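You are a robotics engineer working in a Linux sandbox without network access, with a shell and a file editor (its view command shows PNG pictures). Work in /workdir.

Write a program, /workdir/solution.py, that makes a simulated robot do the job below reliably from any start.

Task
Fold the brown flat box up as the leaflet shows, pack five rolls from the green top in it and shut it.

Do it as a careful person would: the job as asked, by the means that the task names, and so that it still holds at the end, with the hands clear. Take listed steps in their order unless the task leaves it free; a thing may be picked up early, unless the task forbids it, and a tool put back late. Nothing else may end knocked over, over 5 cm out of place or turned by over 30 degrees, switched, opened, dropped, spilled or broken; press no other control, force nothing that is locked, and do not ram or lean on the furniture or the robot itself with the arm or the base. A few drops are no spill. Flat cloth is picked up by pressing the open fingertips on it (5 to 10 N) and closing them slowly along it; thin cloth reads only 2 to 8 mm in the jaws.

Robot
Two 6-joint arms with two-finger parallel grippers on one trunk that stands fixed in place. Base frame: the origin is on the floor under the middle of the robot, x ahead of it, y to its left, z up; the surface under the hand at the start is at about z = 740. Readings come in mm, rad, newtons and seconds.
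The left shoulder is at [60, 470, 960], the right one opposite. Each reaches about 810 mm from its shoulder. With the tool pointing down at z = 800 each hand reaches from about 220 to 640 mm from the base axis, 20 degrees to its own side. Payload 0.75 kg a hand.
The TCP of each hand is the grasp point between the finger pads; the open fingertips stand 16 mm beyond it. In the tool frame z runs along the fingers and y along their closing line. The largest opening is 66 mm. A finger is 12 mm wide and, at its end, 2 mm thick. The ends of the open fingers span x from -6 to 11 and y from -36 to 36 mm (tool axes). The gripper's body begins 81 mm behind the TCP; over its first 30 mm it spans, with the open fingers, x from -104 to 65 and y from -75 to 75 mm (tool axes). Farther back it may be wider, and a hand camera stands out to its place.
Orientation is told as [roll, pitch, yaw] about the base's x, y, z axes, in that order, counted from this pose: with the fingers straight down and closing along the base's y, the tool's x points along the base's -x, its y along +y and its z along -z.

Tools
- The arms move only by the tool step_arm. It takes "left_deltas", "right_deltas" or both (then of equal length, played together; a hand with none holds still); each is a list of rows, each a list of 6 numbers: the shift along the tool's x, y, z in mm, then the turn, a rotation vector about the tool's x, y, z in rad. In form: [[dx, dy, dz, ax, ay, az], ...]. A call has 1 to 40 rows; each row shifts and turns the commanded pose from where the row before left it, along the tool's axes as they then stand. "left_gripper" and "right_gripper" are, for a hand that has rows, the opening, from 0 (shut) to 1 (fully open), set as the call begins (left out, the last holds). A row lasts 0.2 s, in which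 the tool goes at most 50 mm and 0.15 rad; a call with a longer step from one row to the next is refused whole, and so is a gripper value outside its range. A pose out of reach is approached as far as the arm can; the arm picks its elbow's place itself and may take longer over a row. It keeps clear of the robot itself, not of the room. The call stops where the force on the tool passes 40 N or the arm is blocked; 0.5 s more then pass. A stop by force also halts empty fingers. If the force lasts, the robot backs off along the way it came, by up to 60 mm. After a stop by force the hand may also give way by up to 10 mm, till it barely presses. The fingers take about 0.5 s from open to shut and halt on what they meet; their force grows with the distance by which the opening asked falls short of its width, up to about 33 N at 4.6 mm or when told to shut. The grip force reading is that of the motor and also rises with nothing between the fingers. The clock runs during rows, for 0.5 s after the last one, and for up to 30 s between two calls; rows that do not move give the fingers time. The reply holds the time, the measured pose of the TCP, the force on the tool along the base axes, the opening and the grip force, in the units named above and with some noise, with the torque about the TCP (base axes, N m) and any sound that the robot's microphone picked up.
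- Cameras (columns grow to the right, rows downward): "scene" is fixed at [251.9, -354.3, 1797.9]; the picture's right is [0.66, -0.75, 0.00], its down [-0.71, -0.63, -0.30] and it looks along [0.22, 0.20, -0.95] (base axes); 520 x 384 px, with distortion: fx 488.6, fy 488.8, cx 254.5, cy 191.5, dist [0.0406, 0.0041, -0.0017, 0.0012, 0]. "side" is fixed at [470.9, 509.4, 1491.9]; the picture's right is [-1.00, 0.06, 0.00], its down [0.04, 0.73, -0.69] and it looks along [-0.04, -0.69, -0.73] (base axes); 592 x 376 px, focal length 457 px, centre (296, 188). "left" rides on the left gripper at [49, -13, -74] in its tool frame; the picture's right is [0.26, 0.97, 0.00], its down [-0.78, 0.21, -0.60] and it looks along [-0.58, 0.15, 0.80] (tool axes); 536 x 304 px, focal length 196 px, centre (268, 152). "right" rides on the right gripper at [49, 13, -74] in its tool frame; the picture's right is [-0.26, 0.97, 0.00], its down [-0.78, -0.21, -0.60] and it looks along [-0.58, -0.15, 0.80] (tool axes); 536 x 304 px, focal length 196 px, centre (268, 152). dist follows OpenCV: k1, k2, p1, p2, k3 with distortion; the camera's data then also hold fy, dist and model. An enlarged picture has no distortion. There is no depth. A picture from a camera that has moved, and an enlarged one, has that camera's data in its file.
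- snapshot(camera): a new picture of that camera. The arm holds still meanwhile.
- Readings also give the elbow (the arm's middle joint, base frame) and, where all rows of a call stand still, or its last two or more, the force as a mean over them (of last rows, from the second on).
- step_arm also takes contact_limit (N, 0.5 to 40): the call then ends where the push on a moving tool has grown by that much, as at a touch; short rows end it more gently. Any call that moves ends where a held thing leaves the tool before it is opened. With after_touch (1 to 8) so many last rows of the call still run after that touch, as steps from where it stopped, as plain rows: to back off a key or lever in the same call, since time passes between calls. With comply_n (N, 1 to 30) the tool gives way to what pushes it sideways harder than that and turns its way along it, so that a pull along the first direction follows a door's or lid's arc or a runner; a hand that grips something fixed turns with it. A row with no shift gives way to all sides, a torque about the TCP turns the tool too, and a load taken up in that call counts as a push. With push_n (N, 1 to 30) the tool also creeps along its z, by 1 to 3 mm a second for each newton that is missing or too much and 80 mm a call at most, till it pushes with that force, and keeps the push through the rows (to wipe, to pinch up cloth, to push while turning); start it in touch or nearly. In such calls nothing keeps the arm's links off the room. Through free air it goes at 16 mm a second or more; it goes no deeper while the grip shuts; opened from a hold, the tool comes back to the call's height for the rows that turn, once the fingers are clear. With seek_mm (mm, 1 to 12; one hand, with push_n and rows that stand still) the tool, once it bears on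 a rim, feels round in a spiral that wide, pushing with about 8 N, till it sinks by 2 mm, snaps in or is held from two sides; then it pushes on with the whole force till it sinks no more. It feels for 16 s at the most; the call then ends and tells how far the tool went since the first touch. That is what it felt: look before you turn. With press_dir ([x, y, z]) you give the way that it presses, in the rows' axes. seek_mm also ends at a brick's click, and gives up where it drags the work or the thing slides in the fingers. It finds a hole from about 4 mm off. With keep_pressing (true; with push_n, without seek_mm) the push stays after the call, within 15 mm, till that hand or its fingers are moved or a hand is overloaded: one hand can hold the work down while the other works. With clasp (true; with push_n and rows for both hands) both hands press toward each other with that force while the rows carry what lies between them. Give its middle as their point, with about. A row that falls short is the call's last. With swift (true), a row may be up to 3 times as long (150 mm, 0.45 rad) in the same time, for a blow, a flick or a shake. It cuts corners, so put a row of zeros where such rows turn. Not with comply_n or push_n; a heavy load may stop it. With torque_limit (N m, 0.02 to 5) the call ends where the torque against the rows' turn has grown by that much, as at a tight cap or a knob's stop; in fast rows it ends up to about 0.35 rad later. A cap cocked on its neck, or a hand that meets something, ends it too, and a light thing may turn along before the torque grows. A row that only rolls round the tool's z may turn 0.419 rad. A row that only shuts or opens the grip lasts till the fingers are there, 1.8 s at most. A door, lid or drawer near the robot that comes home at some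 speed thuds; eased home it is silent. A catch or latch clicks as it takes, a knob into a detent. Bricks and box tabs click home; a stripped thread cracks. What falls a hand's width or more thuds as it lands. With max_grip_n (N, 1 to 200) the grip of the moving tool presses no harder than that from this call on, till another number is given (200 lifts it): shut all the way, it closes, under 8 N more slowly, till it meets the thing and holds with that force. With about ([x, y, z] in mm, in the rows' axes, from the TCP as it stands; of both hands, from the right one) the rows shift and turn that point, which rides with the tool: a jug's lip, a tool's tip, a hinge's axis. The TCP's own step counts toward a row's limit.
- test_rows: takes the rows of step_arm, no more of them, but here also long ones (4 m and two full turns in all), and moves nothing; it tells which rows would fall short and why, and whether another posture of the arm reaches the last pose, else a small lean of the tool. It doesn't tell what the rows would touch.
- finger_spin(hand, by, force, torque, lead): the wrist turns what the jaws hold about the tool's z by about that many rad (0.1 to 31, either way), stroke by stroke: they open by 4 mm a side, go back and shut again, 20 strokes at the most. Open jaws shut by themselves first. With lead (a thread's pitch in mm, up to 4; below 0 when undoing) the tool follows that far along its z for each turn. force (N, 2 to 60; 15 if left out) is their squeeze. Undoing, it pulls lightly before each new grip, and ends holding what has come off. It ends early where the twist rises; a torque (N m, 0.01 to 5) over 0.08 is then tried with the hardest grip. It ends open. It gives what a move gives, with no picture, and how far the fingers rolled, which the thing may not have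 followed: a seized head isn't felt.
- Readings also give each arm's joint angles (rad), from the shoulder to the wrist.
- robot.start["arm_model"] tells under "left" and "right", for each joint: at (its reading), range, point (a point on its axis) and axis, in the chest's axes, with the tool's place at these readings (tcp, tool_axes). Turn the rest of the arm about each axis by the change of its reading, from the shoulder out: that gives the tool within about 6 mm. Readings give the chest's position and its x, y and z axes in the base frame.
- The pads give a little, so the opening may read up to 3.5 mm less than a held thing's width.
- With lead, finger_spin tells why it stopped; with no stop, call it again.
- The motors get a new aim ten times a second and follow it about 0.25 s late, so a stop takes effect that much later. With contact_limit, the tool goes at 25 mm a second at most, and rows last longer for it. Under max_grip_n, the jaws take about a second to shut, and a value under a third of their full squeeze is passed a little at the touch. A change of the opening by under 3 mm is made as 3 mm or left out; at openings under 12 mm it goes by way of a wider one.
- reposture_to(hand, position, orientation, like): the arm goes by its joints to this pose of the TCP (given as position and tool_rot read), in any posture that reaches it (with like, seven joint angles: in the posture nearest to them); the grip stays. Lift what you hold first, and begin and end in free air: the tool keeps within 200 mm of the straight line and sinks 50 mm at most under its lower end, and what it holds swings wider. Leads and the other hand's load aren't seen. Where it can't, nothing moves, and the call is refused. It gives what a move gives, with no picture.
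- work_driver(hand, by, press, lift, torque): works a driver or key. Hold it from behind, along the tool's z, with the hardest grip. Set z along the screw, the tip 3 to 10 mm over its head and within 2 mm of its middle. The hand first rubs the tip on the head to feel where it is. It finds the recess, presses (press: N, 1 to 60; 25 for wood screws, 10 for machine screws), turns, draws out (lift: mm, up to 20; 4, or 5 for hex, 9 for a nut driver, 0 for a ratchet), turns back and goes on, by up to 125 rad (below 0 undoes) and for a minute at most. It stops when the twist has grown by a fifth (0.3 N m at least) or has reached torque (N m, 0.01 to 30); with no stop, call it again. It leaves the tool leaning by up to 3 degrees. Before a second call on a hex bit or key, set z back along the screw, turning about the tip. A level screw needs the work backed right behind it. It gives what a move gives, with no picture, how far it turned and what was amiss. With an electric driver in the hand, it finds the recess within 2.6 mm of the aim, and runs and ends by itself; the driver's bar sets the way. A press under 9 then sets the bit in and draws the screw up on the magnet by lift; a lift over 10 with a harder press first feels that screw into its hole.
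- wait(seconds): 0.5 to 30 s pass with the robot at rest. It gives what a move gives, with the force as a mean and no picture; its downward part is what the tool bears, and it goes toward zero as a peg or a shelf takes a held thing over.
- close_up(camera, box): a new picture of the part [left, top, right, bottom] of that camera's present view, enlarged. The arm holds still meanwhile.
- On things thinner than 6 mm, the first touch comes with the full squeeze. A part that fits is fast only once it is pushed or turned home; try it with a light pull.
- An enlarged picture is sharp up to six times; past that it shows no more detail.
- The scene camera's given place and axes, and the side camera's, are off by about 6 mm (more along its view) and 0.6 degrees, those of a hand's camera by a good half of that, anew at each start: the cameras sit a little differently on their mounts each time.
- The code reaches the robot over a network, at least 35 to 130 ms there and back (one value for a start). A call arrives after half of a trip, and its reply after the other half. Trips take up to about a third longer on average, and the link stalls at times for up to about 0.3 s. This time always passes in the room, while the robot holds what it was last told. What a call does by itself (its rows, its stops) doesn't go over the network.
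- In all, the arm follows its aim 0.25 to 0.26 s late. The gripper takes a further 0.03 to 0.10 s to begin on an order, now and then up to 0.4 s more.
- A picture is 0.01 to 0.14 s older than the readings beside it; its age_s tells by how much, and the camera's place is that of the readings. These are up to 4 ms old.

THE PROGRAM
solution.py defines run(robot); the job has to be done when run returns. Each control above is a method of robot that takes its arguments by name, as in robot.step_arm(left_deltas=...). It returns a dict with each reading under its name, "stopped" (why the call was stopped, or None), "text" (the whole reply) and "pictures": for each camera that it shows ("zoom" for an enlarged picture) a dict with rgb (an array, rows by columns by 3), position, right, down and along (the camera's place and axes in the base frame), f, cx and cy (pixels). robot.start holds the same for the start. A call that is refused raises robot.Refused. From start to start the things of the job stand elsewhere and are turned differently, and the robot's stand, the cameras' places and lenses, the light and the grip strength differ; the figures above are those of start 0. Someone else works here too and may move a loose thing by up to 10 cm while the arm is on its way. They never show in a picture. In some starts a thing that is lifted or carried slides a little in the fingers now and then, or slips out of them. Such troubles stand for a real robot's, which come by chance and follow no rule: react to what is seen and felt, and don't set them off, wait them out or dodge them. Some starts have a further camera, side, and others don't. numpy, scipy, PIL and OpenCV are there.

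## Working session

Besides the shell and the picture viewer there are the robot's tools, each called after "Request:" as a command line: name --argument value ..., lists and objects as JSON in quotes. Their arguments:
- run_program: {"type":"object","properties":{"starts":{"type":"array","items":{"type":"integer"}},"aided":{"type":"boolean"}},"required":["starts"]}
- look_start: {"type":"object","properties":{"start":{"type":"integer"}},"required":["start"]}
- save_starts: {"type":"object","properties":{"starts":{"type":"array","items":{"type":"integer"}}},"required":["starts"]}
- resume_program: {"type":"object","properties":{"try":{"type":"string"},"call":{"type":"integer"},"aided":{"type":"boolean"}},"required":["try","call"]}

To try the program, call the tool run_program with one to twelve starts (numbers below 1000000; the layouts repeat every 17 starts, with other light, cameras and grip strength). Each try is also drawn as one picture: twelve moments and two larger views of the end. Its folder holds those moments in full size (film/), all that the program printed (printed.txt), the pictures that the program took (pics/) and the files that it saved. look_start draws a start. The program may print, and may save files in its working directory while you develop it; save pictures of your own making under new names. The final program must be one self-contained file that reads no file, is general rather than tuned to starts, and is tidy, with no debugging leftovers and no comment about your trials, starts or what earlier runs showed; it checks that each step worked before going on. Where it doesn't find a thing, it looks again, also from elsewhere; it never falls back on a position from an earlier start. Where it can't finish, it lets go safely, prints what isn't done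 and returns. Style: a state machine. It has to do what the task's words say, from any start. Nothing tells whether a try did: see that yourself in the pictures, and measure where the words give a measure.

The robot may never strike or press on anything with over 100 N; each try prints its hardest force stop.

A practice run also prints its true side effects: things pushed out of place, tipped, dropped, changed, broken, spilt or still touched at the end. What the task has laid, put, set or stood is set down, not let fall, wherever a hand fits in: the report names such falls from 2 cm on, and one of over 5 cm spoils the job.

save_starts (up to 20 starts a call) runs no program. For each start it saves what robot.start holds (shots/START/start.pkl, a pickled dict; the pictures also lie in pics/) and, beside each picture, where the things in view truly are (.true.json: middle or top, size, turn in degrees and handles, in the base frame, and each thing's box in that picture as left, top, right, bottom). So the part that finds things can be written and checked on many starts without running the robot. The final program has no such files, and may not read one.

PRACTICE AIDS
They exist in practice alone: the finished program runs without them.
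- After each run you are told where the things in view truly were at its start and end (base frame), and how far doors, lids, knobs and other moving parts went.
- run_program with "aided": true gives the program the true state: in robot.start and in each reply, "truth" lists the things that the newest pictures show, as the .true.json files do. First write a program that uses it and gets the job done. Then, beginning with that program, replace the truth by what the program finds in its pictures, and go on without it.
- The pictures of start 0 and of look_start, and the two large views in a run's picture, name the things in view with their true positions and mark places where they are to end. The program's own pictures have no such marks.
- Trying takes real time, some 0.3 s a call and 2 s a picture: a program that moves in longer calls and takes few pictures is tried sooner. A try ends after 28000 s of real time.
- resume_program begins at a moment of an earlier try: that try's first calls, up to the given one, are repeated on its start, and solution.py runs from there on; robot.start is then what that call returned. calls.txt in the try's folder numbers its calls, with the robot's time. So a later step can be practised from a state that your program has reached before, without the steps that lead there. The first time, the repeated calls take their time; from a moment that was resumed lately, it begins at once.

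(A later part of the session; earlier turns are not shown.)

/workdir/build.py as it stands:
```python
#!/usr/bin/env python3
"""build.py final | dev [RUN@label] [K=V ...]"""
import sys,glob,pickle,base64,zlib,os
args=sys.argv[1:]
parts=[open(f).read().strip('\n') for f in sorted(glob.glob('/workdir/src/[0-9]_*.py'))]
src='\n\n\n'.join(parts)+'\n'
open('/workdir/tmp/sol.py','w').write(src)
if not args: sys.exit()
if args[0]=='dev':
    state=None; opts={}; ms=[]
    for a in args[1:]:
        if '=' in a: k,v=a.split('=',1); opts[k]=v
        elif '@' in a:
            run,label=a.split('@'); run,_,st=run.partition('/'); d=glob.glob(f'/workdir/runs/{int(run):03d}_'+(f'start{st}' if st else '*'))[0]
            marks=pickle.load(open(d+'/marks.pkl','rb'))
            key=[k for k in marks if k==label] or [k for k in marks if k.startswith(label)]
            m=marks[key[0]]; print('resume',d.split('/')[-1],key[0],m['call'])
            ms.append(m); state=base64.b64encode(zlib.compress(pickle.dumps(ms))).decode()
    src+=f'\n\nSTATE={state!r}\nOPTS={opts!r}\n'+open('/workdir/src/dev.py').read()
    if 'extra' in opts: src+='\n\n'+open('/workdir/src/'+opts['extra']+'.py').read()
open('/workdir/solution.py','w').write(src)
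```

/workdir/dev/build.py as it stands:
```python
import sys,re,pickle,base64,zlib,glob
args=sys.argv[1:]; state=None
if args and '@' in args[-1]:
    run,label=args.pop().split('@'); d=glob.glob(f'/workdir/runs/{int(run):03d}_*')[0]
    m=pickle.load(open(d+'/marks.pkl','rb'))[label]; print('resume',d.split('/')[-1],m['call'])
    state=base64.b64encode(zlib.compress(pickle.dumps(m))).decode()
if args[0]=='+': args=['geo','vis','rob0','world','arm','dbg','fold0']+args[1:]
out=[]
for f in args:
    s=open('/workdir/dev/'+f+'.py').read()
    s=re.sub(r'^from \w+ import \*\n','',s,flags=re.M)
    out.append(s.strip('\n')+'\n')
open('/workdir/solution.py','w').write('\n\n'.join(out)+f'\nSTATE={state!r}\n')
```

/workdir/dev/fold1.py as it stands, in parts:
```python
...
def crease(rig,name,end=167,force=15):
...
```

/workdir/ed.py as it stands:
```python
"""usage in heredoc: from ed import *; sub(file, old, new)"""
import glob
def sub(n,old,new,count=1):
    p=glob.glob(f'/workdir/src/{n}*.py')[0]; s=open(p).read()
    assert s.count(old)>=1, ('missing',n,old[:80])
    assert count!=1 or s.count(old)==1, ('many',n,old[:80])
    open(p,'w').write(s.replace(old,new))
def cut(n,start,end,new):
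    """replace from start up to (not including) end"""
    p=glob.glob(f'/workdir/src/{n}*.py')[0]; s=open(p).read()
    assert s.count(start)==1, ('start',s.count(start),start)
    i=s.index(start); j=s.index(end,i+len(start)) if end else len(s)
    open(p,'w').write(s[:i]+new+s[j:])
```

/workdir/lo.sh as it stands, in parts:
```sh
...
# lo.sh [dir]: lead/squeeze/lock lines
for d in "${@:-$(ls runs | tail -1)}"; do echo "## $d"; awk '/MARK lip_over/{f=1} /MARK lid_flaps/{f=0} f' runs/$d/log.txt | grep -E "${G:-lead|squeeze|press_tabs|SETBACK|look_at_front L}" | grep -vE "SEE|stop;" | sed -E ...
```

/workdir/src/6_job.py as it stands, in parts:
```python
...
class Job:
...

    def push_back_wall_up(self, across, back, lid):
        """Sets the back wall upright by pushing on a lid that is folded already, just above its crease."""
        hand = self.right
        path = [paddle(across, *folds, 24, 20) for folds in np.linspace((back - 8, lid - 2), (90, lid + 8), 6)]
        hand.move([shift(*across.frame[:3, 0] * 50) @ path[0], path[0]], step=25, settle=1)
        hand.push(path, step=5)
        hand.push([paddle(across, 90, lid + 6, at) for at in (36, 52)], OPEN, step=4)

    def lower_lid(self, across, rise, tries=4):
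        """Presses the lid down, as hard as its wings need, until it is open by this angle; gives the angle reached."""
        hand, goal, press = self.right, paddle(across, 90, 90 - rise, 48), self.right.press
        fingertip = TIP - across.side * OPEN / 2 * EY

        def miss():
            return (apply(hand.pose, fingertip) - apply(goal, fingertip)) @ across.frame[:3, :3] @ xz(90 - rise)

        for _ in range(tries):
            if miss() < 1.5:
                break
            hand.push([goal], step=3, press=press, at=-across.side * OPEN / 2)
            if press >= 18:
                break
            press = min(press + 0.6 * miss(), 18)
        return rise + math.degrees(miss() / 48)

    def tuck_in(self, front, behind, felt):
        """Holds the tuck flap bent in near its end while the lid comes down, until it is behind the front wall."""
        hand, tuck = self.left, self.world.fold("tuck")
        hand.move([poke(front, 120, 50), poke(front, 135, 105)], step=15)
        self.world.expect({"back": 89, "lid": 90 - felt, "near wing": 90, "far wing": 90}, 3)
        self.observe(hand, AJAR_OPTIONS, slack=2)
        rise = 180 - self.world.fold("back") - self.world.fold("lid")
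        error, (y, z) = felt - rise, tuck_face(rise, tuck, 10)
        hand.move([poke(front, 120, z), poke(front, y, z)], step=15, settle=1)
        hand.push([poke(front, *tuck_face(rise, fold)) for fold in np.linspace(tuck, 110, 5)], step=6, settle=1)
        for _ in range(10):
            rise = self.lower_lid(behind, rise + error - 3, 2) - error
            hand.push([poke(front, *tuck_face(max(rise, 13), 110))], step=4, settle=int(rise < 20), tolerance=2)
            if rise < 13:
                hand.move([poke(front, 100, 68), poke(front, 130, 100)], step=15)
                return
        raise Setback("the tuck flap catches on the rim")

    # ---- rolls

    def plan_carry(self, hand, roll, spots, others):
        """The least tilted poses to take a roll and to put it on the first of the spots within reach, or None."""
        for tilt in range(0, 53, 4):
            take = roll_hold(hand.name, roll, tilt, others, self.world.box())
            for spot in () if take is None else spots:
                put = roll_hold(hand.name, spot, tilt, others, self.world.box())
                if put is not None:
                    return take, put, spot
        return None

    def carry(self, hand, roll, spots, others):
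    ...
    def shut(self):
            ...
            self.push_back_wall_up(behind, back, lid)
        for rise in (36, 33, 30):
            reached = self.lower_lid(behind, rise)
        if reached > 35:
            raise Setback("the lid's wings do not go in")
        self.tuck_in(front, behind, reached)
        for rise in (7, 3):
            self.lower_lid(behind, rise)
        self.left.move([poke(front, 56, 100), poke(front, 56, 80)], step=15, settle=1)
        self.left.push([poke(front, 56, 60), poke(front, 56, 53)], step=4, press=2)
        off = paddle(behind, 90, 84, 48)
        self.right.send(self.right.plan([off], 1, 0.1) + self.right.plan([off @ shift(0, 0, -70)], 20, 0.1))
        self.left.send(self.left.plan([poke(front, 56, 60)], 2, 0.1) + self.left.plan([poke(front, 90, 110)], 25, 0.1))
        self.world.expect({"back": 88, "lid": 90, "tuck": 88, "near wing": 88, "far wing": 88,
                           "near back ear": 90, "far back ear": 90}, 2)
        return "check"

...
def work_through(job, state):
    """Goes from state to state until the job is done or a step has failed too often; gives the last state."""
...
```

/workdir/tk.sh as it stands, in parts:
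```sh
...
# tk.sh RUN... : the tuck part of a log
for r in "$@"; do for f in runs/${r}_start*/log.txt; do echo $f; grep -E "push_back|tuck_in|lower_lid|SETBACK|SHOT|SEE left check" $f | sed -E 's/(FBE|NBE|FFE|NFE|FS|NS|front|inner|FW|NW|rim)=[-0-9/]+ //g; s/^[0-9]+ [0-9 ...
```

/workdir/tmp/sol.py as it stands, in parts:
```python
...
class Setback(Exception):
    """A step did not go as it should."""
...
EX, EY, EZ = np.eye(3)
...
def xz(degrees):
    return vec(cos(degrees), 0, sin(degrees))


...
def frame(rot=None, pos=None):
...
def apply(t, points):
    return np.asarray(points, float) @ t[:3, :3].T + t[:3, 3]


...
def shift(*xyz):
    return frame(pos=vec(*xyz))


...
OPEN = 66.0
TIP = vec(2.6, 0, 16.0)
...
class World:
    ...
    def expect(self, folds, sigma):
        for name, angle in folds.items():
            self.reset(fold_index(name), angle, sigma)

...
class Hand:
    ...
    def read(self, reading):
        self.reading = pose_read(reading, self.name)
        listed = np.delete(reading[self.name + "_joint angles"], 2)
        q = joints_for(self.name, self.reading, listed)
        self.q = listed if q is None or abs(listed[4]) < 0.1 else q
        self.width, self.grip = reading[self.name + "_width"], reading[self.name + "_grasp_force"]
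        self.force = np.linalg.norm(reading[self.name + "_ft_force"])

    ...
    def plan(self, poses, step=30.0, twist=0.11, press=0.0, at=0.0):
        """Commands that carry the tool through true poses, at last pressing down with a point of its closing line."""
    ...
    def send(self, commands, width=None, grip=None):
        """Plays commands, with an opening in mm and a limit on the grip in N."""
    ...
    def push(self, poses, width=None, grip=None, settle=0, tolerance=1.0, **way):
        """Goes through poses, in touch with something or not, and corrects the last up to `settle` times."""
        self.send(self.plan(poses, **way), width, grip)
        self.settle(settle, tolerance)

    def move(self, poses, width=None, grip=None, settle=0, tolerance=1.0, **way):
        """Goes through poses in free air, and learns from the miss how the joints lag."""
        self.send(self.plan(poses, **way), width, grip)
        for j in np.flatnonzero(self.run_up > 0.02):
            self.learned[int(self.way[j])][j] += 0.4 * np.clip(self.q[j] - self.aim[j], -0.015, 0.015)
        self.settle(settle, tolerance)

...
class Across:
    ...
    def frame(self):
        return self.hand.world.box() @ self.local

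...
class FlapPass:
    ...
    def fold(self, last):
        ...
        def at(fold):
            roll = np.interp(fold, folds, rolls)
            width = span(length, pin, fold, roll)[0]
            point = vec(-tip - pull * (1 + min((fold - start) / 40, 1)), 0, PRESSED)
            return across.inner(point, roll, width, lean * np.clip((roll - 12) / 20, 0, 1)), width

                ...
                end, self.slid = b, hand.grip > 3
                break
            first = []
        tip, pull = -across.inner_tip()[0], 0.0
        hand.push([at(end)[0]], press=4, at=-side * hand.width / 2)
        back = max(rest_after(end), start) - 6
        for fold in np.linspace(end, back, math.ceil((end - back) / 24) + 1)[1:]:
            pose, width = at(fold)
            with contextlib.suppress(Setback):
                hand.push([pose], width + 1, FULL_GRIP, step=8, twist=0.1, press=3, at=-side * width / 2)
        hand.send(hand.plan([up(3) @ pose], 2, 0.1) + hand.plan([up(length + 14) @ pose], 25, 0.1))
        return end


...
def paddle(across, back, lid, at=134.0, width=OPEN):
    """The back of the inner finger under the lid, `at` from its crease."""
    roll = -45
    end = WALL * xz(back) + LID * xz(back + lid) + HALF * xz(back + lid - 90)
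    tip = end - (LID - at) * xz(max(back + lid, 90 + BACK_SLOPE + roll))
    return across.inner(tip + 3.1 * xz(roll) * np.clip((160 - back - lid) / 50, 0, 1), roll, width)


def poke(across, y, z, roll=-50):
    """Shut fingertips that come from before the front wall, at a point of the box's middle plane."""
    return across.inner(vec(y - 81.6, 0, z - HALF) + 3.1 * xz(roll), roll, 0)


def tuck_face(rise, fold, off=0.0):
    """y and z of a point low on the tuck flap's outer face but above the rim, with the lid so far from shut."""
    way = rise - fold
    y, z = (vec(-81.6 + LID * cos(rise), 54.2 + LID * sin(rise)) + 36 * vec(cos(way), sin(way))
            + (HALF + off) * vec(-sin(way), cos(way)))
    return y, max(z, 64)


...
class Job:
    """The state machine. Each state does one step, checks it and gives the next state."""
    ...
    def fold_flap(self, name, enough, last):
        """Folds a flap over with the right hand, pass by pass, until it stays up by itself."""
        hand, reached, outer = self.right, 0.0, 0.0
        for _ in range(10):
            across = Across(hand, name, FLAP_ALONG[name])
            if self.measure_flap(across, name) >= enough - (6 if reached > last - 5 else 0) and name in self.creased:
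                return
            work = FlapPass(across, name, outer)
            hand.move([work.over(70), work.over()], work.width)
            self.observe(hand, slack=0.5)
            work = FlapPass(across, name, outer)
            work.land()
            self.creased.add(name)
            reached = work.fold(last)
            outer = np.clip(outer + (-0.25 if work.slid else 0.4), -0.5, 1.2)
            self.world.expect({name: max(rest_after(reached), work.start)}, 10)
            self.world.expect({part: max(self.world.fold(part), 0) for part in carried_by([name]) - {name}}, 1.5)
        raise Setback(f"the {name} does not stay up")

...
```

```bash
cd /workdir; awk '/MARK shut.955/{f=1} /MARK shut.980/{f=0} f' runs/169_start441/log.txt | sed -E 's/(NFE|FFE|front|inner|rim)=[-0-9/]+ //g' | cut -c1-170 | head -18;  awk '/MARK shut.1026/{f=1} /MARK shut.1059/{f=0} f' runs/169_start441/log.txt | sed -E 's/(NFE|FFE|front|inner|rim)=[-0-9/]+ //g' | cut -c1-170 | head -18; awk '/MARK shut.980/{f=1} /MARK shut.1026/{f=0} f' runs/169_start441/log.txt | sed -E 's/(NFE|FFE|front|inner|rim)=[-0-9/]+ //g' | cut -c1-170 | head -14
```

```text
=== MARK shut.955 real 949
956 1462s look_at_lid:2026 R14 tip -149,-173,201 miss 1,-3,1 w66 g0 F-6,-12,-4 | back=52 FBE=89 FW=91 lid=51 NBE=88 NS=89 NW=92 tuck=83 box 394 57 1 
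957 SEE right look_at_lid:2026 ok clash 0.10 1.1s box 397 61 1.9 err [2.7 4.  0.9] back=50/52 lid=53/51 NW=88/92
958 1466s shut:2063 L14 tip -2,127,77 miss -2,-1,-1 w66 g0 F-1,2,5 | FS=89 NS=89 NW=92 tuck=83 box 394 57 1 
959 SEE left shut:2063 ok clash 0.01 0.1s box 399 58 1.6 err [4.9 1.4 0.6] NW=88/92
960 1468s shut:2064 L7 tip 1,86,40 miss 1,1,1 w0 g23 F-7,5,6 | FS=89 NS=89 NW=92 tuck=83 box 394 57 1 
961 1469s shut:2064 L1 tip 1,85,39 miss 1,0,-1 w0 g24 F-6,5,6 | FS=89 NS=89 NW=92 tuck=83 box 394 57 1 
962 1473s shut:2065 R17 tip 2,-347,39 miss 2,2,-1 w20 g0 F-9,-1,5 | FBE=89 FS=89 NBE=88 NS=89 box 394 57 1 
963 1475s push_back_wall_up:1732 R9 tip -1,-132,47 miss -1,-1,-4 w20 g0 F-10,-6,4 | back=52 FBE=89 lid=51 NBE=88 box 394 57 1 
964 1476s push_back_wall_up:1732 R1 tip -1,-130,52 miss -1,0,0 w20 g0 F-3,-2,-7 | back=52 FBE=89 lid=51 NBE=88 box 394 57 1 
965 1480s push_back_wall_up:1733 R16 tip 5,-71,63 miss 5,-2,3 w21 g1 F-11,-16,9 | back=90 FBE=90 lid=54 tuck=82 box 397 59 1 
966 1482s push_back_wall_up:1734 R7 tip 6,-57,78 miss 6,5,19 w65 g0 F-15,-17,19 | back=90 FBE=91 lid=53 tuck=82 box 398 60 1 
967 1483s lower_lid:1747 R2 tip 6,-66,77 miss 6,2,17 w65 g0 F12,7,1 | back=80 FBE=90 lid=54 NBE=90 box 398 60 1 
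968 1484s lower_lid:1747 R1 tip 4,-74,70 miss 4,-7,10 w66 g1 F9,4,9 | back=79 FBE=90 lid=57 NBE=90 box 398 59 1 
969 1484s lower_lid:1747 R1 tip 3,-83,62 miss 3,-15,2 w66 g1 F3,-1,16 | back=79 FBE=92 lid=58 NBE=92 box 398 59 1 
970 1485s lower_lid:1747 R1 tip 3,-86,58 miss 3,-19,-1 w66 g0 F5,1,18 | back=80 FBE=92 lid=58 NBE=93 box 398 59 1 
   stop; stopped in row 1 (right hand): the force on the tool passed its limit at 40 N (the readings are from after the stop); the commanded pose is now the measured one 
971 1486s lower_lid:1747 R1 tip 2,-82,45 miss 2,-16,-13 w66 g0 F8,8,-5 | back=86 FBE=89 lid=74 tuck=67 box 397 55 1 [stopped: stopped in row 1 (right hand): the force on 
=== MARK shut.1026 real 1057
1027 1576s look_at_lid:2026 R14 tip -151,-173,197 miss -1,-3,-3 w66 g0 F-5,-11,-3 | back=52 FBE=89 FW=91 lid=52 NBE=89 NS=90 NW=92 tuck=83 box 400 53 1 
1028 SEE right look_at_lid:2026 ok clash 0.08 1.1s box 403 55 2.5 err [2.9 2.  1.5] back=53/52 lid=50/52 NW=88/92
1029 1580s shut:2063 L14 tip -1,128,80 miss -1,1,2 w66 g0 F-5,3,4 | FS=90 NS=90 NW=92 tuck=83 box 400 53 1 
1030 SEE left shut:2063 ok clash 0.01 0.1s box 404 55 1.8 err [4.3 1.5 0.8] NW=88/92
1031 1582s shut:2064 L6 tip 2,83,40 miss 2,-2,1 w0 g23 F-7,6,6 | FS=90 NS=90 NW=92 tuck=83 box 400 51 1 
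1032 1583s shut:2064 L1 tip 1,82,41 miss 1,-3,1 w0 g23 F-3,1,6 | FS=90 NS=90 NW=92 tuck=82 box 400 50 1 
1033 1587s shut:2065 R17 tip 3,-349,41 miss 3,0,1 w20 g0 F-9,0,5 | FBE=89 FS=90 NBE=89 NS=90 box 400 50 1 
1034 1589s push_back_wall_up:1732 R9 tip -1,-128,52 miss -1,-1,-1 w20 g0 F-10,-7,5 | back=51 FBE=89 lid=51 NBE=89 box 400 50 1 
1035 1590s push_back_wall_up:1732 R1 tip -0,-127,52 miss -0,1,-2 w20 g0 F-1,-2,-6 | back=51 FBE=89 lid=51 NBE=89 box 400 50 1 
1036 1594s push_back_wall_up:1733 R16 tip 5,-72,63 miss 5,-3,3 w21 g0 F-11,-16,9 | back=90 FBE=90 lid=55 tuck=82 box 402 53 2 
1037 1596s push_back_wall_up:1734 R7 tip 6,-59,78 miss 6,4,17 w64 g0 F-14,-14,18 | back=90 FBE=90 lid=54 tuck=82 box 403 53 2 
1038 1597s lower_lid:1747 R2 tip 6,-66,77 miss 6,2,18 w65 g0 F8,7,3 | back=83 FBE=90 lid=54 NBE=90 box 403 53 2 
1039 1598s lower_lid:1747 R1 tip 4,-75,69 miss 4,-8,10 w66 g1 F5,2,10 | back=80 FBE=90 lid=58 NBE=90 box 402 52 1 
1040 1598s lower_lid:1747 R1 tip 4,-83,62 miss 4,-16,2 w66 g2 F1,-2,20 | back=80 FBE=92 lid=59 NBE=92 box 402 52 1 
1041 1599s lower_lid:1747 R1 tip 4,-86,58 miss 4,-18,-1 w66 g2 F1,-3,23 | back=81 FBE=92 lid=59 NBE=93 box 402 52 1 
1042 1600s lower_lid:1747 R1 tip 1,-83,40 miss 1,-17,-18 w66 g2 F-11,-9,23 | back=89 FBE=90 lid=79 tuck=72 box 402 49 1 
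1043 1602s tuck_in:1756 L7 tip -0,134,104 miss -0,-3,2 w0 g23 F8,-4,-7 | back=89 FBE=90 FW=91 lid=86 NBE=90 tuck=43 box 402 49 1 
=== MARK shut.980 real 993
981 1507s look_at_lid:2026 R14 tip -149,-169,203 miss 1,1,3 w66 g0 F-6,-11,-5 | back=52 FBE=89 FW=92 lid=51 NBE=89 NS=90 NW=93 tuck=76 box 397 51 1 
982 SEE right look_at_lid:2026 ok clash 0.10 1.1s box 400 53 2.0 err [3.3 2.1 1. ] back=53/52 lid=50/51 NW=88/93
983 1511s shut:2063 L14 tip -2,128,79 miss -2,-0,0 w66 g0 F-5,4,3 | FS=90 NS=90 NW=93 tuck=76 box 397 51 1 
984 SEE left shut:2063 ok clash 0.01 0.1s box 402 52 1.5 err [4.9 1.2 0.5] NW=88/93
985 1513s shut:2064 L6 tip 1,86,39 miss 1,1,-1 w0 g24 F-7,5,7 | FS=90 NS=90 NW=93 tuck=76 box 397 51 1 
986 1514s shut:2064 L1 tip -0,86,38 miss -0,1,-2 w0 g24 F1,1,-6 | FS=90 NS=90 NW=93 tuck=76 box 397 51 1 
987 1518s shut:2065 R17 tip 1,-352,42 miss 1,-4,3 w20 g0 F-8,0,5 | FBE=89 FS=90 NBE=89 NS=90 box 397 51 1 
988 1520s push_back_wall_up:1732 R9 tip -1,-128,53 miss -1,0,-0 w20 g0 F-9,-6,4 | back=52 FBE=89 lid=51 NBE=89 box 397 51 1 
989 1524s push_back_wall_up:1733 R16 tip 4,-72,61 miss 4,-3,-0 w20 g1 F-12,-13,7 | back=90 FBE=90 lid=54 tuck=76 box 400 53 1 
990 1526s push_back_wall_up:1734 R7 tip 1,-65,57 miss 1,-1,-3 w66 g0 F-10,-9,5 | back=85 FBE=89 lid=64 tuck=76 box 400 52 1 
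991 1527s lower_lid:1747 R2 tip 1,-64,55 miss 1,0,-0 w66 g0 F4,2,5 | back=84 FBE=89 lid=67 tuck=76 box 400 52 1 
992 1529s tuck_in:1756 L7 tip 2,137,105 miss 2,0,2 w0 g24 F8,-4,-8 | back=84 FBE=89 FW=91 lid=68 NBE=89 tuck=76 box 400 52 1 
993 SEE left tuck_in:1758 ok clash 0.02 0.3s box 402 52 1.6 err [2.1 0.2 0.6] back=86/84 lid=66/68
```

```bash
cd /workdir; python3 - <<'E'
from ed import *
import re
s=open('src/6_job.py').read()
a=s.index('        self.left.move([poke(front, 56, 100)'); b=s.index('        self.world.expect({"back": 88, "lid": 90, "tuck": 88')
s=s[:a]+'        self.press_lid_home(front, behind)\n'+s[b:]
a=s.index('    def push_back_wall_up'); b=s.index('    def tuck_in')
s=s[:a]+'''    def push_back_wall_up(self, across, back, lid):
        """Sets the back wall upright by pushing on a lid that is folded already, just above its crease."""
        hand, width = self.right, np.interp(back, (25, 50), (24, OPEN))
        path = [paddle(across, *folds, 24, width) for folds in np.linspace((back - 8, lid - 2), (90, lid + 8), 6)]
        hand.move([shift(*across.frame[:3, 0] * 50) @ path[0], path[0]], width, step=25, settle=1)
        hand.push(path, step=5)
        hand.push([paddle(across, 90, lid + 6, at) for at in (36, 52)], OPEN, step=4)

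    def felt_rise(self, across, near):
        """By what angle the lid is open, near a given one, to judge by the finger that lies on it."""
        fingertip = TIP - across.side * OPEN / 2 * EY
        miss = apply(self.right.pose, fingertip) - apply(paddle(across, 90, 90 - near, 48), fingertip)
        return near + math.degrees(miss @ across.frame[:3, :3] @ xz(90 - near) / 48)

    def lower_lid(self, across, rise, tries=4):
        """Presses the lid down, as hard as its wings need, until it is open by this angle; gives the angle reached."""
        hand, press = self.right, self.right.press
        for _ in range(tries):
            if self.felt_rise(across, rise) < rise + 1.8:
                break
            hand.push([paddle(across, 90, 90 - rise, 48)], step=3, press=press, at=-across.side * OPEN / 2)
            if press >= 18:
                break
            press = min(press + 0.5 * (self.felt_rise(across, rise) - rise), 18)
        return self.felt_rise(across, rise)

'''+s[b:]
s=s.replace('''        error, (y, z) = felt - rise, tuck_face(rise, tuck, 10)
''','''        error, (y, z) = self.felt_rise(behind, felt) - rise, tuck_face(rise, tuck, 10)
''')
s=s.replace('''        raise Setback("the tuck flap catches on the rim")
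''','''        raise Setback("the tuck flap catches on the rim")

    def press_lid_home(self, front, behind):
        """The lid holds only once it is level, so the left hand presses its front down before the right lets go."""
        left, right, off = self.left, self.right, paddle(behind, 90, 84, 48)

        def pose(z):
            return poke(front, 56, z, -30)

        left.move([pose(100), pose(80)], step=15, settle=1)
        left.push([pose(60), pose(52)], step=4, press=2)
        right.send(right.plan([off], 1, 0.1) + right.plan([off @ shift(0, 0, -70)], 20, 0.1))
        left.send(left.plan([pose(60)], 2, 0.1) + left.plan([pose(110)], 25, 0.1))
''')
open('src/6_job.py','w').write(s)
E
cat > src/x7.py <<'E'
def experiment(job):
    def old(front, behind):
        right, off = job.right, paddle(behind, 90, 84, 48)
        right.send(right.plan([off], 1, 0.1) + right.plan([off @ shift(0, 0, -70)], 20, 0.1))
        G['n']=G.get('n',0)+1
        if G['n']>=2: del job.press_lid_home
    job.press_lid_home=old
    print(work_through(job,'shut'))
E
./build.py dev 169/441@shut.867 truth=0 setbacks=4 extra=x7
```

```text
resume 169_start441 shut.867 867
```

Request:
resume_program --try "169_start441" --call 867 --aided true

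```text
start 441: the program ran to its end; ended at 1319 s after 1 calls; force stops 0; side effects: none; picture: runs/171_start441/film.png
truly, at the start (base frame, mm): brown flat box middle [516.0, -298.0, 741.0], turned 171.0 degrees; roll middle [463.0, 67.0, 750.0], turned 26.0 degrees; brown flat box inside top [516.0, -300.0, 743.0], turned 171.0 degrees; roll middle [454.0, -17.0, 750.0], turned 19.0 degrees; roll middle [366.0, -48.0, 750.0], turned -107.0 degrees; roll middle [370.0, 103.0, 750.0], turned -11.0 degrees; roll middle [561.0, 12.0, 750.0], turned 140.0 degrees; brown flat box right side middle [385.0, -277.0, 741.0], turned to 0.0 degrees (shut 90.0, open 0.0); brown flat box right back ear middle [368.0, -383.0, 741.0], turned to 0.0 degrees (shut 90.0, open 0.0); brown flat box right front ear middle [402.0, -171.0, 741.0], turned to -0.0 degrees (shut 90.0, open 0.0); brown flat box back wall middle [499.0, -405.0, 741.0], turned to -0.0 degrees (shut 90.0, open 0.0); brown flat box front wall middle [533.0, -191.0, 741.0], turned to -0.0 degrees (shut 90.0, open 0.0); brown flat box right lid wing middle [361.0, -490.0, 741.0], turned to 0.0 degrees (shut 90.0, open 0.0); brown flat box wall top middle [538.0, -161.0, 741.0], turned to -0.0 degrees (shut 90.0, open 0.0); brown flat box inner wall middle [543.0, -132.0, 741.0], turned to -0.0 degrees (shut 90.0, open 0.0); brown flat box lid middle [483.0, -506.0, 741.0], turned to 0.0 degrees (shut 90.0, open 0.0)
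truly, at the end (base frame, mm): brown flat box middle [393.0, 55.0, 741.0], turned -180.0 degrees; roll middle [344.0, 90.0, 753.0], turned -17.0 degrees; brown flat box inside top [393.0, 54.0, 743.0], turned -180.0 degrees; roll middle [443.0, 14.0, 753.0], turned -39.0 degrees; roll middle [343.0, 14.0, 753.0], turned 84.0 degrees; roll middle [440.0, 96.0, 753.0], turned -21.0 degrees; roll middle [393.0, 53.0, 753.0], turned -52.0 degrees; brown flat box wall top middle [392.0, 134.0, 795.0], turned to 89.2 degrees (shut 90.0, open 0.0); brown flat box right front ear middle [315.0, 133.0, 768.0], turned to 89.6 degrees (shut 90.0, open 0.0); brown flat box inner wall middle [392.0, 130.0, 769.0], turned to 90.1 degrees (shut 90.0, open 0.0); brown flat box front wall middle [392.0, 137.0, 768.0], turned to 89.5 degrees (shut 90.0, open 0.0); brown flat box right side middle [286.0, 55.0, 768.0], turned to 89.4 degrees (shut 90.0, open 0.0); brown flat box left front ear middle [470.0, 134.0, 768.0], turned to 89.6 degrees (shut 90.0, open 0.0); brown flat box right back ear middle [316.0, -24.0, 768.0], turned to 88.8 degrees (shut 90.0, open 0.0); brown flat box left side middle [499.0, 56.0, 768.0], turned to 89.4 degrees (shut 90.0, open 0.0); brown flat box left back ear middle [471.0, -23.0, 768.0], turned to 88.8 degrees (shut 90.0, open 0.0)
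truly, parts that move: brown flat box right side turns from 90 (shut) to 0 (open) degrees: 0 at the start, 0 to 89.4 on the way, 89.4 at the end; brown flat box right back ear turns from 90 (shut) to 0 (open) degrees: 0 at the start, 0 to 88.8 on the way, 88.8 at the end; brown flat box right front ear turns from 90 (shut) to 0 (open) degrees: -0 at the start, -0 to 89.6 on the way, 89.6 at the end; brown flat box back wall turns from 90 (shut) to 0 (open) degrees: -0 at the start, -0 to 26.9 on the way, 26.9 at the end; brown flat box front wall turns from 90 (shut) to 0 (open) degrees: -0 at the start, -0 to 89.5 on the way, 89.5 at the end; brown flat box right lid wing turns from 90 (shut) to 0 (open) degrees: 0 at the start, 0 to 92.9 on the way, 92.9 at the end; brown flat box wall top turns from 90 (shut) to 0 (open) degrees: -0 at the start, -0 to 89.2 on the way, 89.2 at the end; brown flat box inner wall turns from 90 (shut) to 0 (open) degrees: -0 at the start, -0 to 90.1 on the way, 90.1 at the end
```

```bash
cd /workdir; cat runs/171_start441/log.txt | grep -E "push_back|tuck_in|lower_lid|SETBACK|SHOT|press_lid|old|Error|line" | sed -E 's/(FBE|NBE|NFE|FFE|FS|NS|front|inner|rim|FW|NW)=[-0-9/]+ //g; s/ box.*//' | cut -c1-120
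```

```text
  File "solution.py", line 2307, in run
  File "solution.py", line 2322, in experiment
  File "solution.py", line 2171, in work_through
  File "solution.py", line 2285, in wrapped
  File "solution.py", line 2280, in mark
AttributeError: Can't get local object 'experiment.<locals>.old'
SHOT end
```

```bash
cd /workdir; cat > src/x7.py <<'E'
def experiment(job):
    new=Job.press_lid_home
    def old(self, front, behind):
        right, off = job.right, paddle(behind, 90, 84, 48)
        right.send(right.plan([off], 1, 0.1) + right.plan([off @ shift(0, 0, -70)], 20, 0.1))
        G['n']=G.get('n',0)+1
        if G['n']>=2: Job.press_lid_home=new
    Job.press_lid_home=old
    print(work_through(job,'shut'))
E
./build.py dev 169/441@shut.867 truth=0 setbacks=4 extra=x7
```

```text
resume 169_start441 shut.867 867
```

Request:
resume_program --try "169_start441" --call 867 --aided true

```text
start 441: the program ran to its end; ended at 1480 s after 102 calls; force stops 0; side effects: none; picture: runs/172_start441/film.png
truly, at the start (base frame, mm): brown flat box middle [516.0, -298.0, 741.0], turned 171.0 degrees; roll middle [463.0, 67.0, 750.0], turned 26.0 degrees; brown flat box inside top [516.0, -300.0, 743.0], turned 171.0 degrees; roll middle [454.0, -17.0, 750.0], turned 19.0 degrees; roll middle [366.0, -48.0, 750.0], turned -107.0 degrees; roll middle [370.0, 103.0, 750.0], turned -11.0 degrees; roll middle [561.0, 12.0, 750.0], turned 140.0 degrees; brown flat box right side middle [385.0, -277.0, 741.0], turned to 0.0 degrees (shut 90.0, open 0.0); brown flat box right back ear middle [368.0, -383.0, 741.0], turned to 0.0 degrees (shut 90.0, open 0.0); brown flat box right front ear middle [402.0, -171.0, 741.0], turned to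 -0.0 degrees (shut 90.0, open 0.0); brown flat box back wall middle [499.0, -405.0, 741.0], turned to -0.0 degrees (shut 90.0, open 0.0); brown flat box front wall middle [533.0, -191.0, 741.0], turned to -0.0 degrees (shut 90.0, open 0.0); brown flat box right lid wing middle [361.0, -490.0, 741.0], turned to 0.0 degrees (shut 90.0, open 0.0); brown flat box wall top middle [538.0, -161.0, 741.0], turned to -0.0 degrees (shut 90.0, open 0.0); brown flat box inner wall middle [543.0, -132.0, 741.0], turned to -0.0 degrees (shut 90.0, open 0.0); brown flat box lid middle [483.0, -506.0, 741.0], turned to 0.0 degrees (shut 90.0, open 0.0)
truly, at the end (base frame, mm): brown flat box middle [393.0, 57.0, 741.0], turned -179.0 degrees; roll middle [344.0, 91.0, 753.0], turned -17.0 degrees; brown flat box inside top [393.0, 55.0, 743.0], turned -179.0 degrees; roll middle [444.0, 15.0, 753.0], turned -39.0 degrees; roll middle [344.0, 15.0, 753.0], turned 84.0 degrees; roll middle [440.0, 98.0, 753.0], turned -20.0 degrees; roll middle [393.0, 54.0, 753.0], turned -52.0 degrees; hinge pin middle [439.0, 572.0, 759.0], turned -90.0 degrees; hinge pin middle [477.0, 572.0, 759.0], turned -90.0 degrees; hinge pin middle [515.0, 572.0, 759.0], turned -90.0 degrees; pin rest middle [495.0, 575.0, 750.0], turned -90.0 degrees; brown flat box wall top middle [392.0, 136.0, 795.0], turned to 88.0 degrees (shut 90.0, open 0.0); brown flat box right front ear middle [315.0, 135.0, 768.0], turned to 89.6 degrees (shut 90.0, open 0.0); brown flat box front wall middle [392.0, 139.0, 768.0], turned to 89.5 degrees (shut 90.0, open 0.0); brown flat box inner wall middle [392.0, 132.0, 769.0], turned to 91.2 degrees (shut 90.0, open 0.0); brown flat box lid flap middle [393.0, 127.0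, 771.0], turned to 86.8 degrees (shut 90.0, open 0.0)
truly, parts that move: brown flat box right side turns from 90 (shut) to 0 (open) degrees: 0 at the start, 0 to 89.5 on the way, 89.5 at the end; brown flat box right back ear turns from 90 (shut) to 0 (open) degrees: 0 at the start, 0 to 90 on the way, 89.4 at the end; brown flat box right front ear turns from 90 (shut) to 0 (open) degrees: -0 at the start, -0 to 89.6 on the way, 89.6 at the end; brown flat box back wall turns from 90 (shut) to 0 (open) degrees: -0 at the start, -0 to 90.5 on the way, 87.5 at the end; brown flat box front wall turns from 90 (shut) to 0 (open) degrees: -0 at the start, -0 to 89.5 on the way, 89.5 at the end; brown flat box right lid wing turns from 90 (shut) to 0 (open) degrees: 0 at the start, 0 to 92.9 on the way, 92.1 at the end; brown flat box wall top turns from 90 (shut) to 0 (open) degrees: -0 at the start, -0 to 89.2 on the way, 88 at the end; brown flat box inner wall turns from 90 (shut) to 0 (open) degrees: -0 at the start, -0 to 91.2 on the way, 91.2 at the end
```

```bash
cd /workdir; cat runs/172_start441/log.txt | grep -E "push_back|tuck_in|lower_lid|SETBACK|SHOT|press_lid|old|Error|line" | sed -E 's/(FBE|NBE|NFE|FFE|FS|NS|front|inner|rim|FW|NW)=[-0-9/]+ //g; s/ box.*//; s/^[0-9]+ [0-9]+s //; s/ w[0-9]+ g[0-9]+//' | cut -c1-120
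```

```text
lower_lid:1748 R3 tip 2,-66,64 miss 2,1,5 F-9,-9,7 | back=90 lid=48 tuck=81
lower_lid:1748 R1 tip 1,-68,60 miss 1,-0,0 F-7,-7,7 | back=90 lid=52 tuck=81
lower_lid:1748 R1 tip 1,-68,57 miss 1,-2,-0 F-8,-10,8 | back=90 lid=54 tuck=81
lower_lid:1748 R1 tip 1,-67,55 miss 1,-3,-0 F-8,-8,8 | back=90 lid=57 tuck=81
tuck_in:1757 L7 tip 2,136,103 miss 2,-1,1 F8,-4,-8 | back=90 lid=58 tuck=81
886 SEE left tuck_in:1759 ok clash 0.08 0.3s
tuck_in:1762 L5 tip -0,85,111 miss -0,2,-1 F-7,5,4 | back=90 lid=58 tuck=81
tuck_in:1762 L1 tip -1,82,111 miss -1,-0,-1 F-7,5,3 | back=90 lid=58 tuck=81
tuck_in:1763 L6 tip -0,62,97 miss -0,2,-1 F-5,8,4 | back=90 lid=59 tuck=108
tuck_in:1763 L1 tip 1,61,97 miss 1,1,-1 F-6,7,4 | back=90 lid=59 tuck=110
tuck_in:1766 L1 tip 1,63,94 miss 1,2,0 F2,-1,4 | back=90 lid=59 tuck=106
lower_lid:1748 R2 tip 2,-64,52 miss 2,-2,-1 F-7,-7,7 | back=90 lid=62 tuck=106
tuck_in:1766 L2 tip 2,65,87 miss 2,3,-0 F1,0,6 | back=90 lid=62 tuck=106
lower_lid:1748 R1 tip 2,-63,49 miss 2,-2,-1 F-9,-10,7 | back=90 lid=67 tuck=107
tuck_in:1766 L3 tip 2,69,75 miss 2,4,-1 F-2,1,4 | back=90 lid=68 tuck=105
lower_lid:1748 R2 tip 2,-61,45 miss 2,-2,-2 F-9,-10,8 | back=90 lid=72 tuck=104
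tuck_in:1766 L4 tip 1,70,63 miss 1,3,-0 F2,1,5 | back=90 lid=73 tuck=105
tuck_in:1766 L1 tip 1,69,62 miss 1,2,-1 F-0,3,4 | back=90 lid=73 tuck=107
lower_lid:1748 R2 tip 2,-61,42 miss 2,-2,-1 F-8,-9,9 | back=90 lid=76 tuck=108
tuck_in:1766 L1 tip 0,70,60 miss 0,3,-2 F-5,3,4 | back=90 lid=77 tuck=106
tuck_in:1766 L1 tip 1,69,61 miss 1,2,-0 F-5,5,4 | back=90 lid=77 tuck=109
lower_lid:1748 R2 tip 2,-60,40 miss 2,-2,0 F-9,-9,10 | back=90 lid=78 tuck=110
tuck_in:1766 L1 tip 1,69,61 miss 1,2,-1 F-4,4,3 | back=90 lid=79 tuck=110
tuck_in:1766 L1 tip -0,69,60 miss -0,2,-2 F-8,8,4 | back=90 lid=79 tuck=111
tuck_in:1768 L6 tip -0,133,99 miss -0,1,2 F8,-4,-7 | back=90 lid=81 tuck=96
lower_lid:1748 R2 tip 2,-60,33 miss 2,-3,-2 F-7,-8,8 | back=90 lid=89 tuck=91
old:2319 R7 tip 1,-107,88 miss 1,-0,1 F10,8,-6 | back=58 lid=54 tuck=83
!!! SETBACK check the lid does not stay shut check:2114
push_back_wall_up:1732 R9 tip 1,-146,34 miss 1,1,-1 F-9,-6,5 | back=52 lid=50
push_back_wall_up:1732 R1 tip -1,-148,34 miss -1,-1,-1 F9,8,-7 | back=52 lid=50
push_back_wall_up:1733 R16 tip 2,-85,44 miss 2,-1,-0 F-8,-9,6 | back=90 lid=59 tuck=82
push_back_wall_up:1734 R7 tip 3,-61,56 miss 3,-0,-1 F-10,-9,4 | back=89 lid=62 tuck=82
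tuck_in:1757 L7 tip 1,136,102 miss 1,-1,-1 F9,-6,-7 | back=89 lid=62 tuck=82
928 SEE left tuck_in:1759 ok clash 0.03 0.3s
tuck_in:1762 L5 tip -1,86,104 miss -1,0,-0 F-7,6,4 | back=89 lid=62 tuck=82
tuck_in:1762 L1 tip -1,85,104 miss -1,-0,-1 F-8,5,3 | back=89 lid=62 tuck=82
tuck_in:1763 L6 tip 1,63,91 miss 1,1,-1 F-8,7,5 | back=88 lid=64 tuck=105
tuck_in:1763 L1 tip -0,62,90 miss -0,-0,-1 F-8,7,4 | back=88 lid=64 tuck=108
lower_lid:1748 R2 tip 1,-62,53 miss 1,1,0 F5,3,6 | back=85 lid=70 tuck=106
tuck_in:1766 L2 tip 3,66,82 miss 3,2,-1 F-2,1,4 | back=85 lid=71 tuck=100
tuck_in:1766 L1 tip 3,67,78 miss 3,2,-2 F-2,2,5 | back=85 lid=72 tuck=100
lower_lid:1748 R2 tip 2,-61,49 miss 2,-0,-0 F-11,-10,5 | back=86 lid=74 tuck=100
tuck_in:1766 L2 tip 4,68,72 miss 4,2,-1 F0,1,5 | back=86 lid=74 tuck=101
lower_lid:1748 R1 tip 2,-60,47 miss 2,-0,0 F-10,-10,6 | back=86 lid=75 tuck=102
tuck_in:1766 L2 tip 3,68,66 miss 3,2,-0 F2,0,5 | back=86 lid=76 tuck=102
tuck_in:1766 L1 tip 3,69,65 miss 3,2,-1 F9,-5,-6 | back=86 lid=76 tuck=102
lower_lid:1748 R1 tip 2,-59,46 miss 2,-0,1 F-10,-11,8 | back=86 lid=77 tuck=102
tuck_in:1766 L2 tip 1,70,59 miss 1,3,-2 F-3,2,5 | back=86 lid=78 tuck=100
tuck_in:1766 L1 tip 1,69,60 miss 1,2,-2 F-2,2,-8 | back=86 lid=78 tuck=102
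lower_lid:1748 R1 tip 3,-59,44 miss 3,-0,1 F-10,-10,7 | back=86 lid=78 tuck=103
tuck_in:1766 L1 tip 1,68,61 miss 1,1,-1 F-0,1,-7 | back=86 lid=79 tuck=103
tuck_in:1766 L1 tip 2,68,62 miss 2,1,0 F6,-3,-8 | back=86 lid=79 tuck=104
lower_lid:1748 R1 tip 3,-58,44 miss 3,0,2 F-5,-8,8 | back=86 lid=78 tuck=105
lower_lid:1748 R1 tip 3,-58,43 miss 3,0,1 F-8,-8,9 | back=86 lid=79 tuck=106
tuck_in:1766 L1 tip 2,68,62 miss 2,1,1 F5,-3,-8 | back=86 lid=79 tuck=106
tuck_in:1766 L1 tip 2,68,63 miss 2,1,1 F8,-5,-7 | back=86 lid=79 tuck=106
lower_lid:1748 R1 tip 4,-58,43 miss 4,0,2 F-7,-8,8 | back=86 lid=80 tuck=107
lower_lid:1748 R1 tip 4,-58,41 miss 4,-0,0 F-5,-5,8 | back=87 lid=82 tuck=107
tuck_in:1766 L1 tip 2,68,63 miss 2,1,1 F7,-3,-7 | back=87 lid=82 tuck=107
tuck_in:1766 L1 tip 1,69,62 miss 1,2,0 F-1,3,5 | back=87 lid=82 tuck=105
tuck_in:1768 L6 tip 1,133,97 miss 1,1,-0 F8,-4,-8 | back=87 lid=84 tuck=92
lower_lid:1748 R3 tip 3,-58,33 miss 3,-1,-2 F-3,-5,6 | back=88 lid=91 tuck=89
old:2319 R7 tip -0,-105,86 miss -0,2,-1 F9,8,-6 | back=88 lid=90 tuck=89
SHOT end
```

```bash
cd /workdir; python3 - <<'E'
from ed import *
sub(6,'''        for _ in range(10):
            rise = self.lower_lid''','''        for _ in range(13):
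            rise = self.lower_lid''')
E
grep -B9 -A3 "SETBACK lid_flaps" runs/169_start443/log.txt | sed -E 's/(FBE|NBE|NFE|FFE|FS|NS|front|inner|rim)=[-0-9/]+ //g' | cut -c1-200; grep -B14 -A3 "SETBACK lip_over" runs/169_start445/log.txt | sed -E 's/(FBE|NBE|NFE|FFE|FS|NS)=[-0-9/]+ //g' | cut -c1-200; grep -n "hand.push(\[at(end)" tmp/sol.py solution.py
```

```text
722 1143s fold:1117 R1 tip 2,-298,2 miss 2,2,0 w60 g6 F3,6,25 | FW=88 NW=94 tuck=26 box 389 -89 -5 
723 1145s fold:1147 R9 tip 2,-295,9 miss 2,-4,1 w56 g8 F-7,-11,22 | FW=88 NW=94 tuck=48 box 389 -89 -5 
724 1148s fold:1147 R6 tip 1,-288,14 miss 1,-3,1 w50 g11 F-6,-14,28 | FW=88 NW=94 tuck=55 box 393 -79 -6 
725 1150s fold:1147 R6 tip 1,-280,16 miss 1,-2,1 w41 g10 F-6,-16,29 | FW=88 NW=94 tuck=61 box 399 -67 -7 
726 1151s fold:1147 R4 tip 2,-276,17 miss 2,-4,5 w40 g12 F-9,-19,31 | FW=88 NW=94 tuck=65 box 398 -63 -7 
   stop; stopped in row 3 (right hand): the force on the tool passed its limit at 40 N (the readings are from after the stop); the commanded pose is now the measured one forces before ([0.3, -0.7, 0.2
727 1152s fold:1147 R3 tip 2,-274,18 miss 2,-7,12 w39 g11 F3,5,3 | FW=88 NW=94 tuck=65 box 398 -61 -7 [stopped: stopped in row 3 (right hand): the force on the tool passed its limit at 40]
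   stop; stopped in row 1 (right hand): the force on the tool passed its limit at 40 N (the readings are from after the stop); the commanded pose is now the measured one forces before ([-0.9, 0.1, -0.
729 1154s fold:1156 R1 tip 2,-274,19 miss 2,-5,10 w39 g12 F-1,2,4 | FW=88 NW=94 tuck=66 box 398 -61 -7 [stopped: stopped in row 1 (right hand): the force on the tool passed its limit at 40]
!!! SETBACK lid_flaps stopped in row 1 (right hand): the force on the tool passed its limit at 40 N (the readings are from after the stop); the commanded pose is now the measured one send:911 <- push:
731 1156s let_go:2114 R2 tip 3,-275,20 miss 0,-1,2 w48 g0 F1,1,13 | FW=88 NW=94 tuck=36 box 398 -61 -7 
732 1158s draw_back:958 R6 tip 4,-218,69 miss 0,1,-2 w51 g0 F-0,-2,-7 | FW=88 NW=94 tuck=35 box 403 -27 -7 
733 1162s park:1303 R17 tip -35,-513,244 miss 1,1,0 w66 g0 F10,-4,3 | NW=94 tuck=35 box 403 -27 -7 
454 734s lead:1634 L3 tip -55,66,41 miss 2,0,3 w35 g1 F-9,15,8 | front=90 inner=12 rim=95 box 385 -81 2 
   stop; stopped in row 3 (left hand): the held thing left the tool; the commanded pose is now the measured one forces before ([-8.3, 15.1, 8.3], [0.0, 0.7, -5.5]) after [1.9, -4.9, 2.9] [1.8, 0.9, -0
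455 735s lead:1634 L3 tip -54,66,36 miss 3,-1,5 w33 g3 F2,-5,3 | front=90 inner=25 rim=98 box 385 -82 2 [stopped: stopped in row 3 (left hand): the held thing left the tool; the commanded p]
457 737s lead:1634 L1 tip -55,66,34 miss 2,-1,3 w32 g2 F2,1,11 | front=90 inner=28 rim=98 box 385 -83 2 
   stop; stopped in row 3 (left hand): the held thing left the tool; the commanded pose is now the measured one forces before ([1.6, 0.5, 11.1], [0.0, -0.1, 0.2]) after [4.2, -8.4, 0.2] [1.6, 1.3, -0.
458 739s lead:1634 L3 tip -60,70,22 miss -3,1,-5 w28 g3 F4,-8,0 | front=90 inner=51 rim=98 box 383 -80 2 [stopped: stopped in row 3 (left hand): the held thing left the tool; the commanded p]
   stop; stopped in row 1 (left hand): the held thing left the tool; the commanded pose is now the measured one forces before ([0.2, 0.5, 6.6], [0.0, 0.9, 0.4]) after [4.7, -7.7, 1.1] [0.0, 1.1, -0.1]
460 741s lead:1634 L1 tip -60,70,22 miss -3,1,-5 w28 g3 F5,-8,1 | front=90 inner=52 rim=97 box 383 -80 1 [stopped: stopped in row 1 (left hand): the held thing left the tool; the commanded p]
   stop; stopped in row 1 (left hand): the held thing left the tool; the commanded pose is now the measured one forces before ([0.3, 0.8, 6.4], [0.8, 0.2, 0.9]) after [4.9, -8.2, 1.3] [-1.1, 0.9, 1.0]
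462 743s lead:1634 L1 tip -61,71,19 miss -4,1,-8 w28 g3 F5,-8,1 | front=90 inner=54 rim=97 box 383 -80 1 [stopped: stopped in row 1 (left hand): the held thing left the tool; the commanded p]
   stop; stopped in row 1 (left hand): the held thing left the tool; the commanded pose is now the measured one forces before ([-0.6, 1.7, 7.3], [0.1, 0.2, -0.5]) after [3.6, -8.4, 0.8] [0.4, 0.4, 0.7
464 745s lead:1634 L1 tip -61,70,20 miss -4,1,-7 w28 g4 F4,-8,1 | front=90 inner=54 rim=97 box 383 -80 1 [stopped: stopped in row 1 (left hand): the held thing left the tool; the commanded p]
   stop; stopped in row 1 (left hand): the held thing left the tool; the commanded pose is now the measured one forces before ([-0.8, 1.7, 6.6], [-0.1, 0.9, 0.5]) after [3.4, -8.8, 0.1] [-0.1, 0.3, -0
466 747s lead:1634 L1 tip -61,70,19 miss -4,0,-8 w28 g3 F4,-9,0 | front=90 inner=54 rim=97 box 383 -81 1 [stopped: stopped in row 1 (left hand): the held thing left the tool; the commanded p]
!!! SETBACK lip_over stopped in row 1 (left hand): the held thing left the tool; the commanded pose is now the measured one send:911 <- push:932 <- lead:1634 <- push_lip_down:1645 <- lip_over:1947
468 750s let_go:2114 L2 tip -61,69,19 miss 0,-1,0 w40 g1 F-3,4,0 | front=88 inner=48 rim=94 box 383 -80 1 
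469 752s draw_back:958 L6 tip -86,81,82 miss -4,2,-8 w40 g2 F6,-12,-6 | front=87 inner=43 rim=85 box 359 -58 2 UP 784 10 
470 753s let_go:2114 R2 tip 105,-23,87 miss -0,0,0 w42 g0 F-0,1,0 | front=52 inner=30 rim=57 box 359 -79 2 
tmp/sol.py:1156:        hand.push([at(end)[0]], press=4, at=-side * hand.width / 2)
solution.py:1156:        hand.push([at(end)[0]], press=4, at=-side * hand.width / 2)
```

```bash
cd /workdir; python3 - <<'E'
from ed import *
sub(5,'''        hand.push([at(end)[0]], press=4, at=-side * hand.width / 2)
''','''        with contextlib.suppress(Setback):
            hand.push([at(end)[0]], press=4, at=-side * hand.width / 2)
''')
E
rm -rf src_173; cp -r src src_173; ./build.py dev truth=0 setbacks=10
```

```text
(no output)
```

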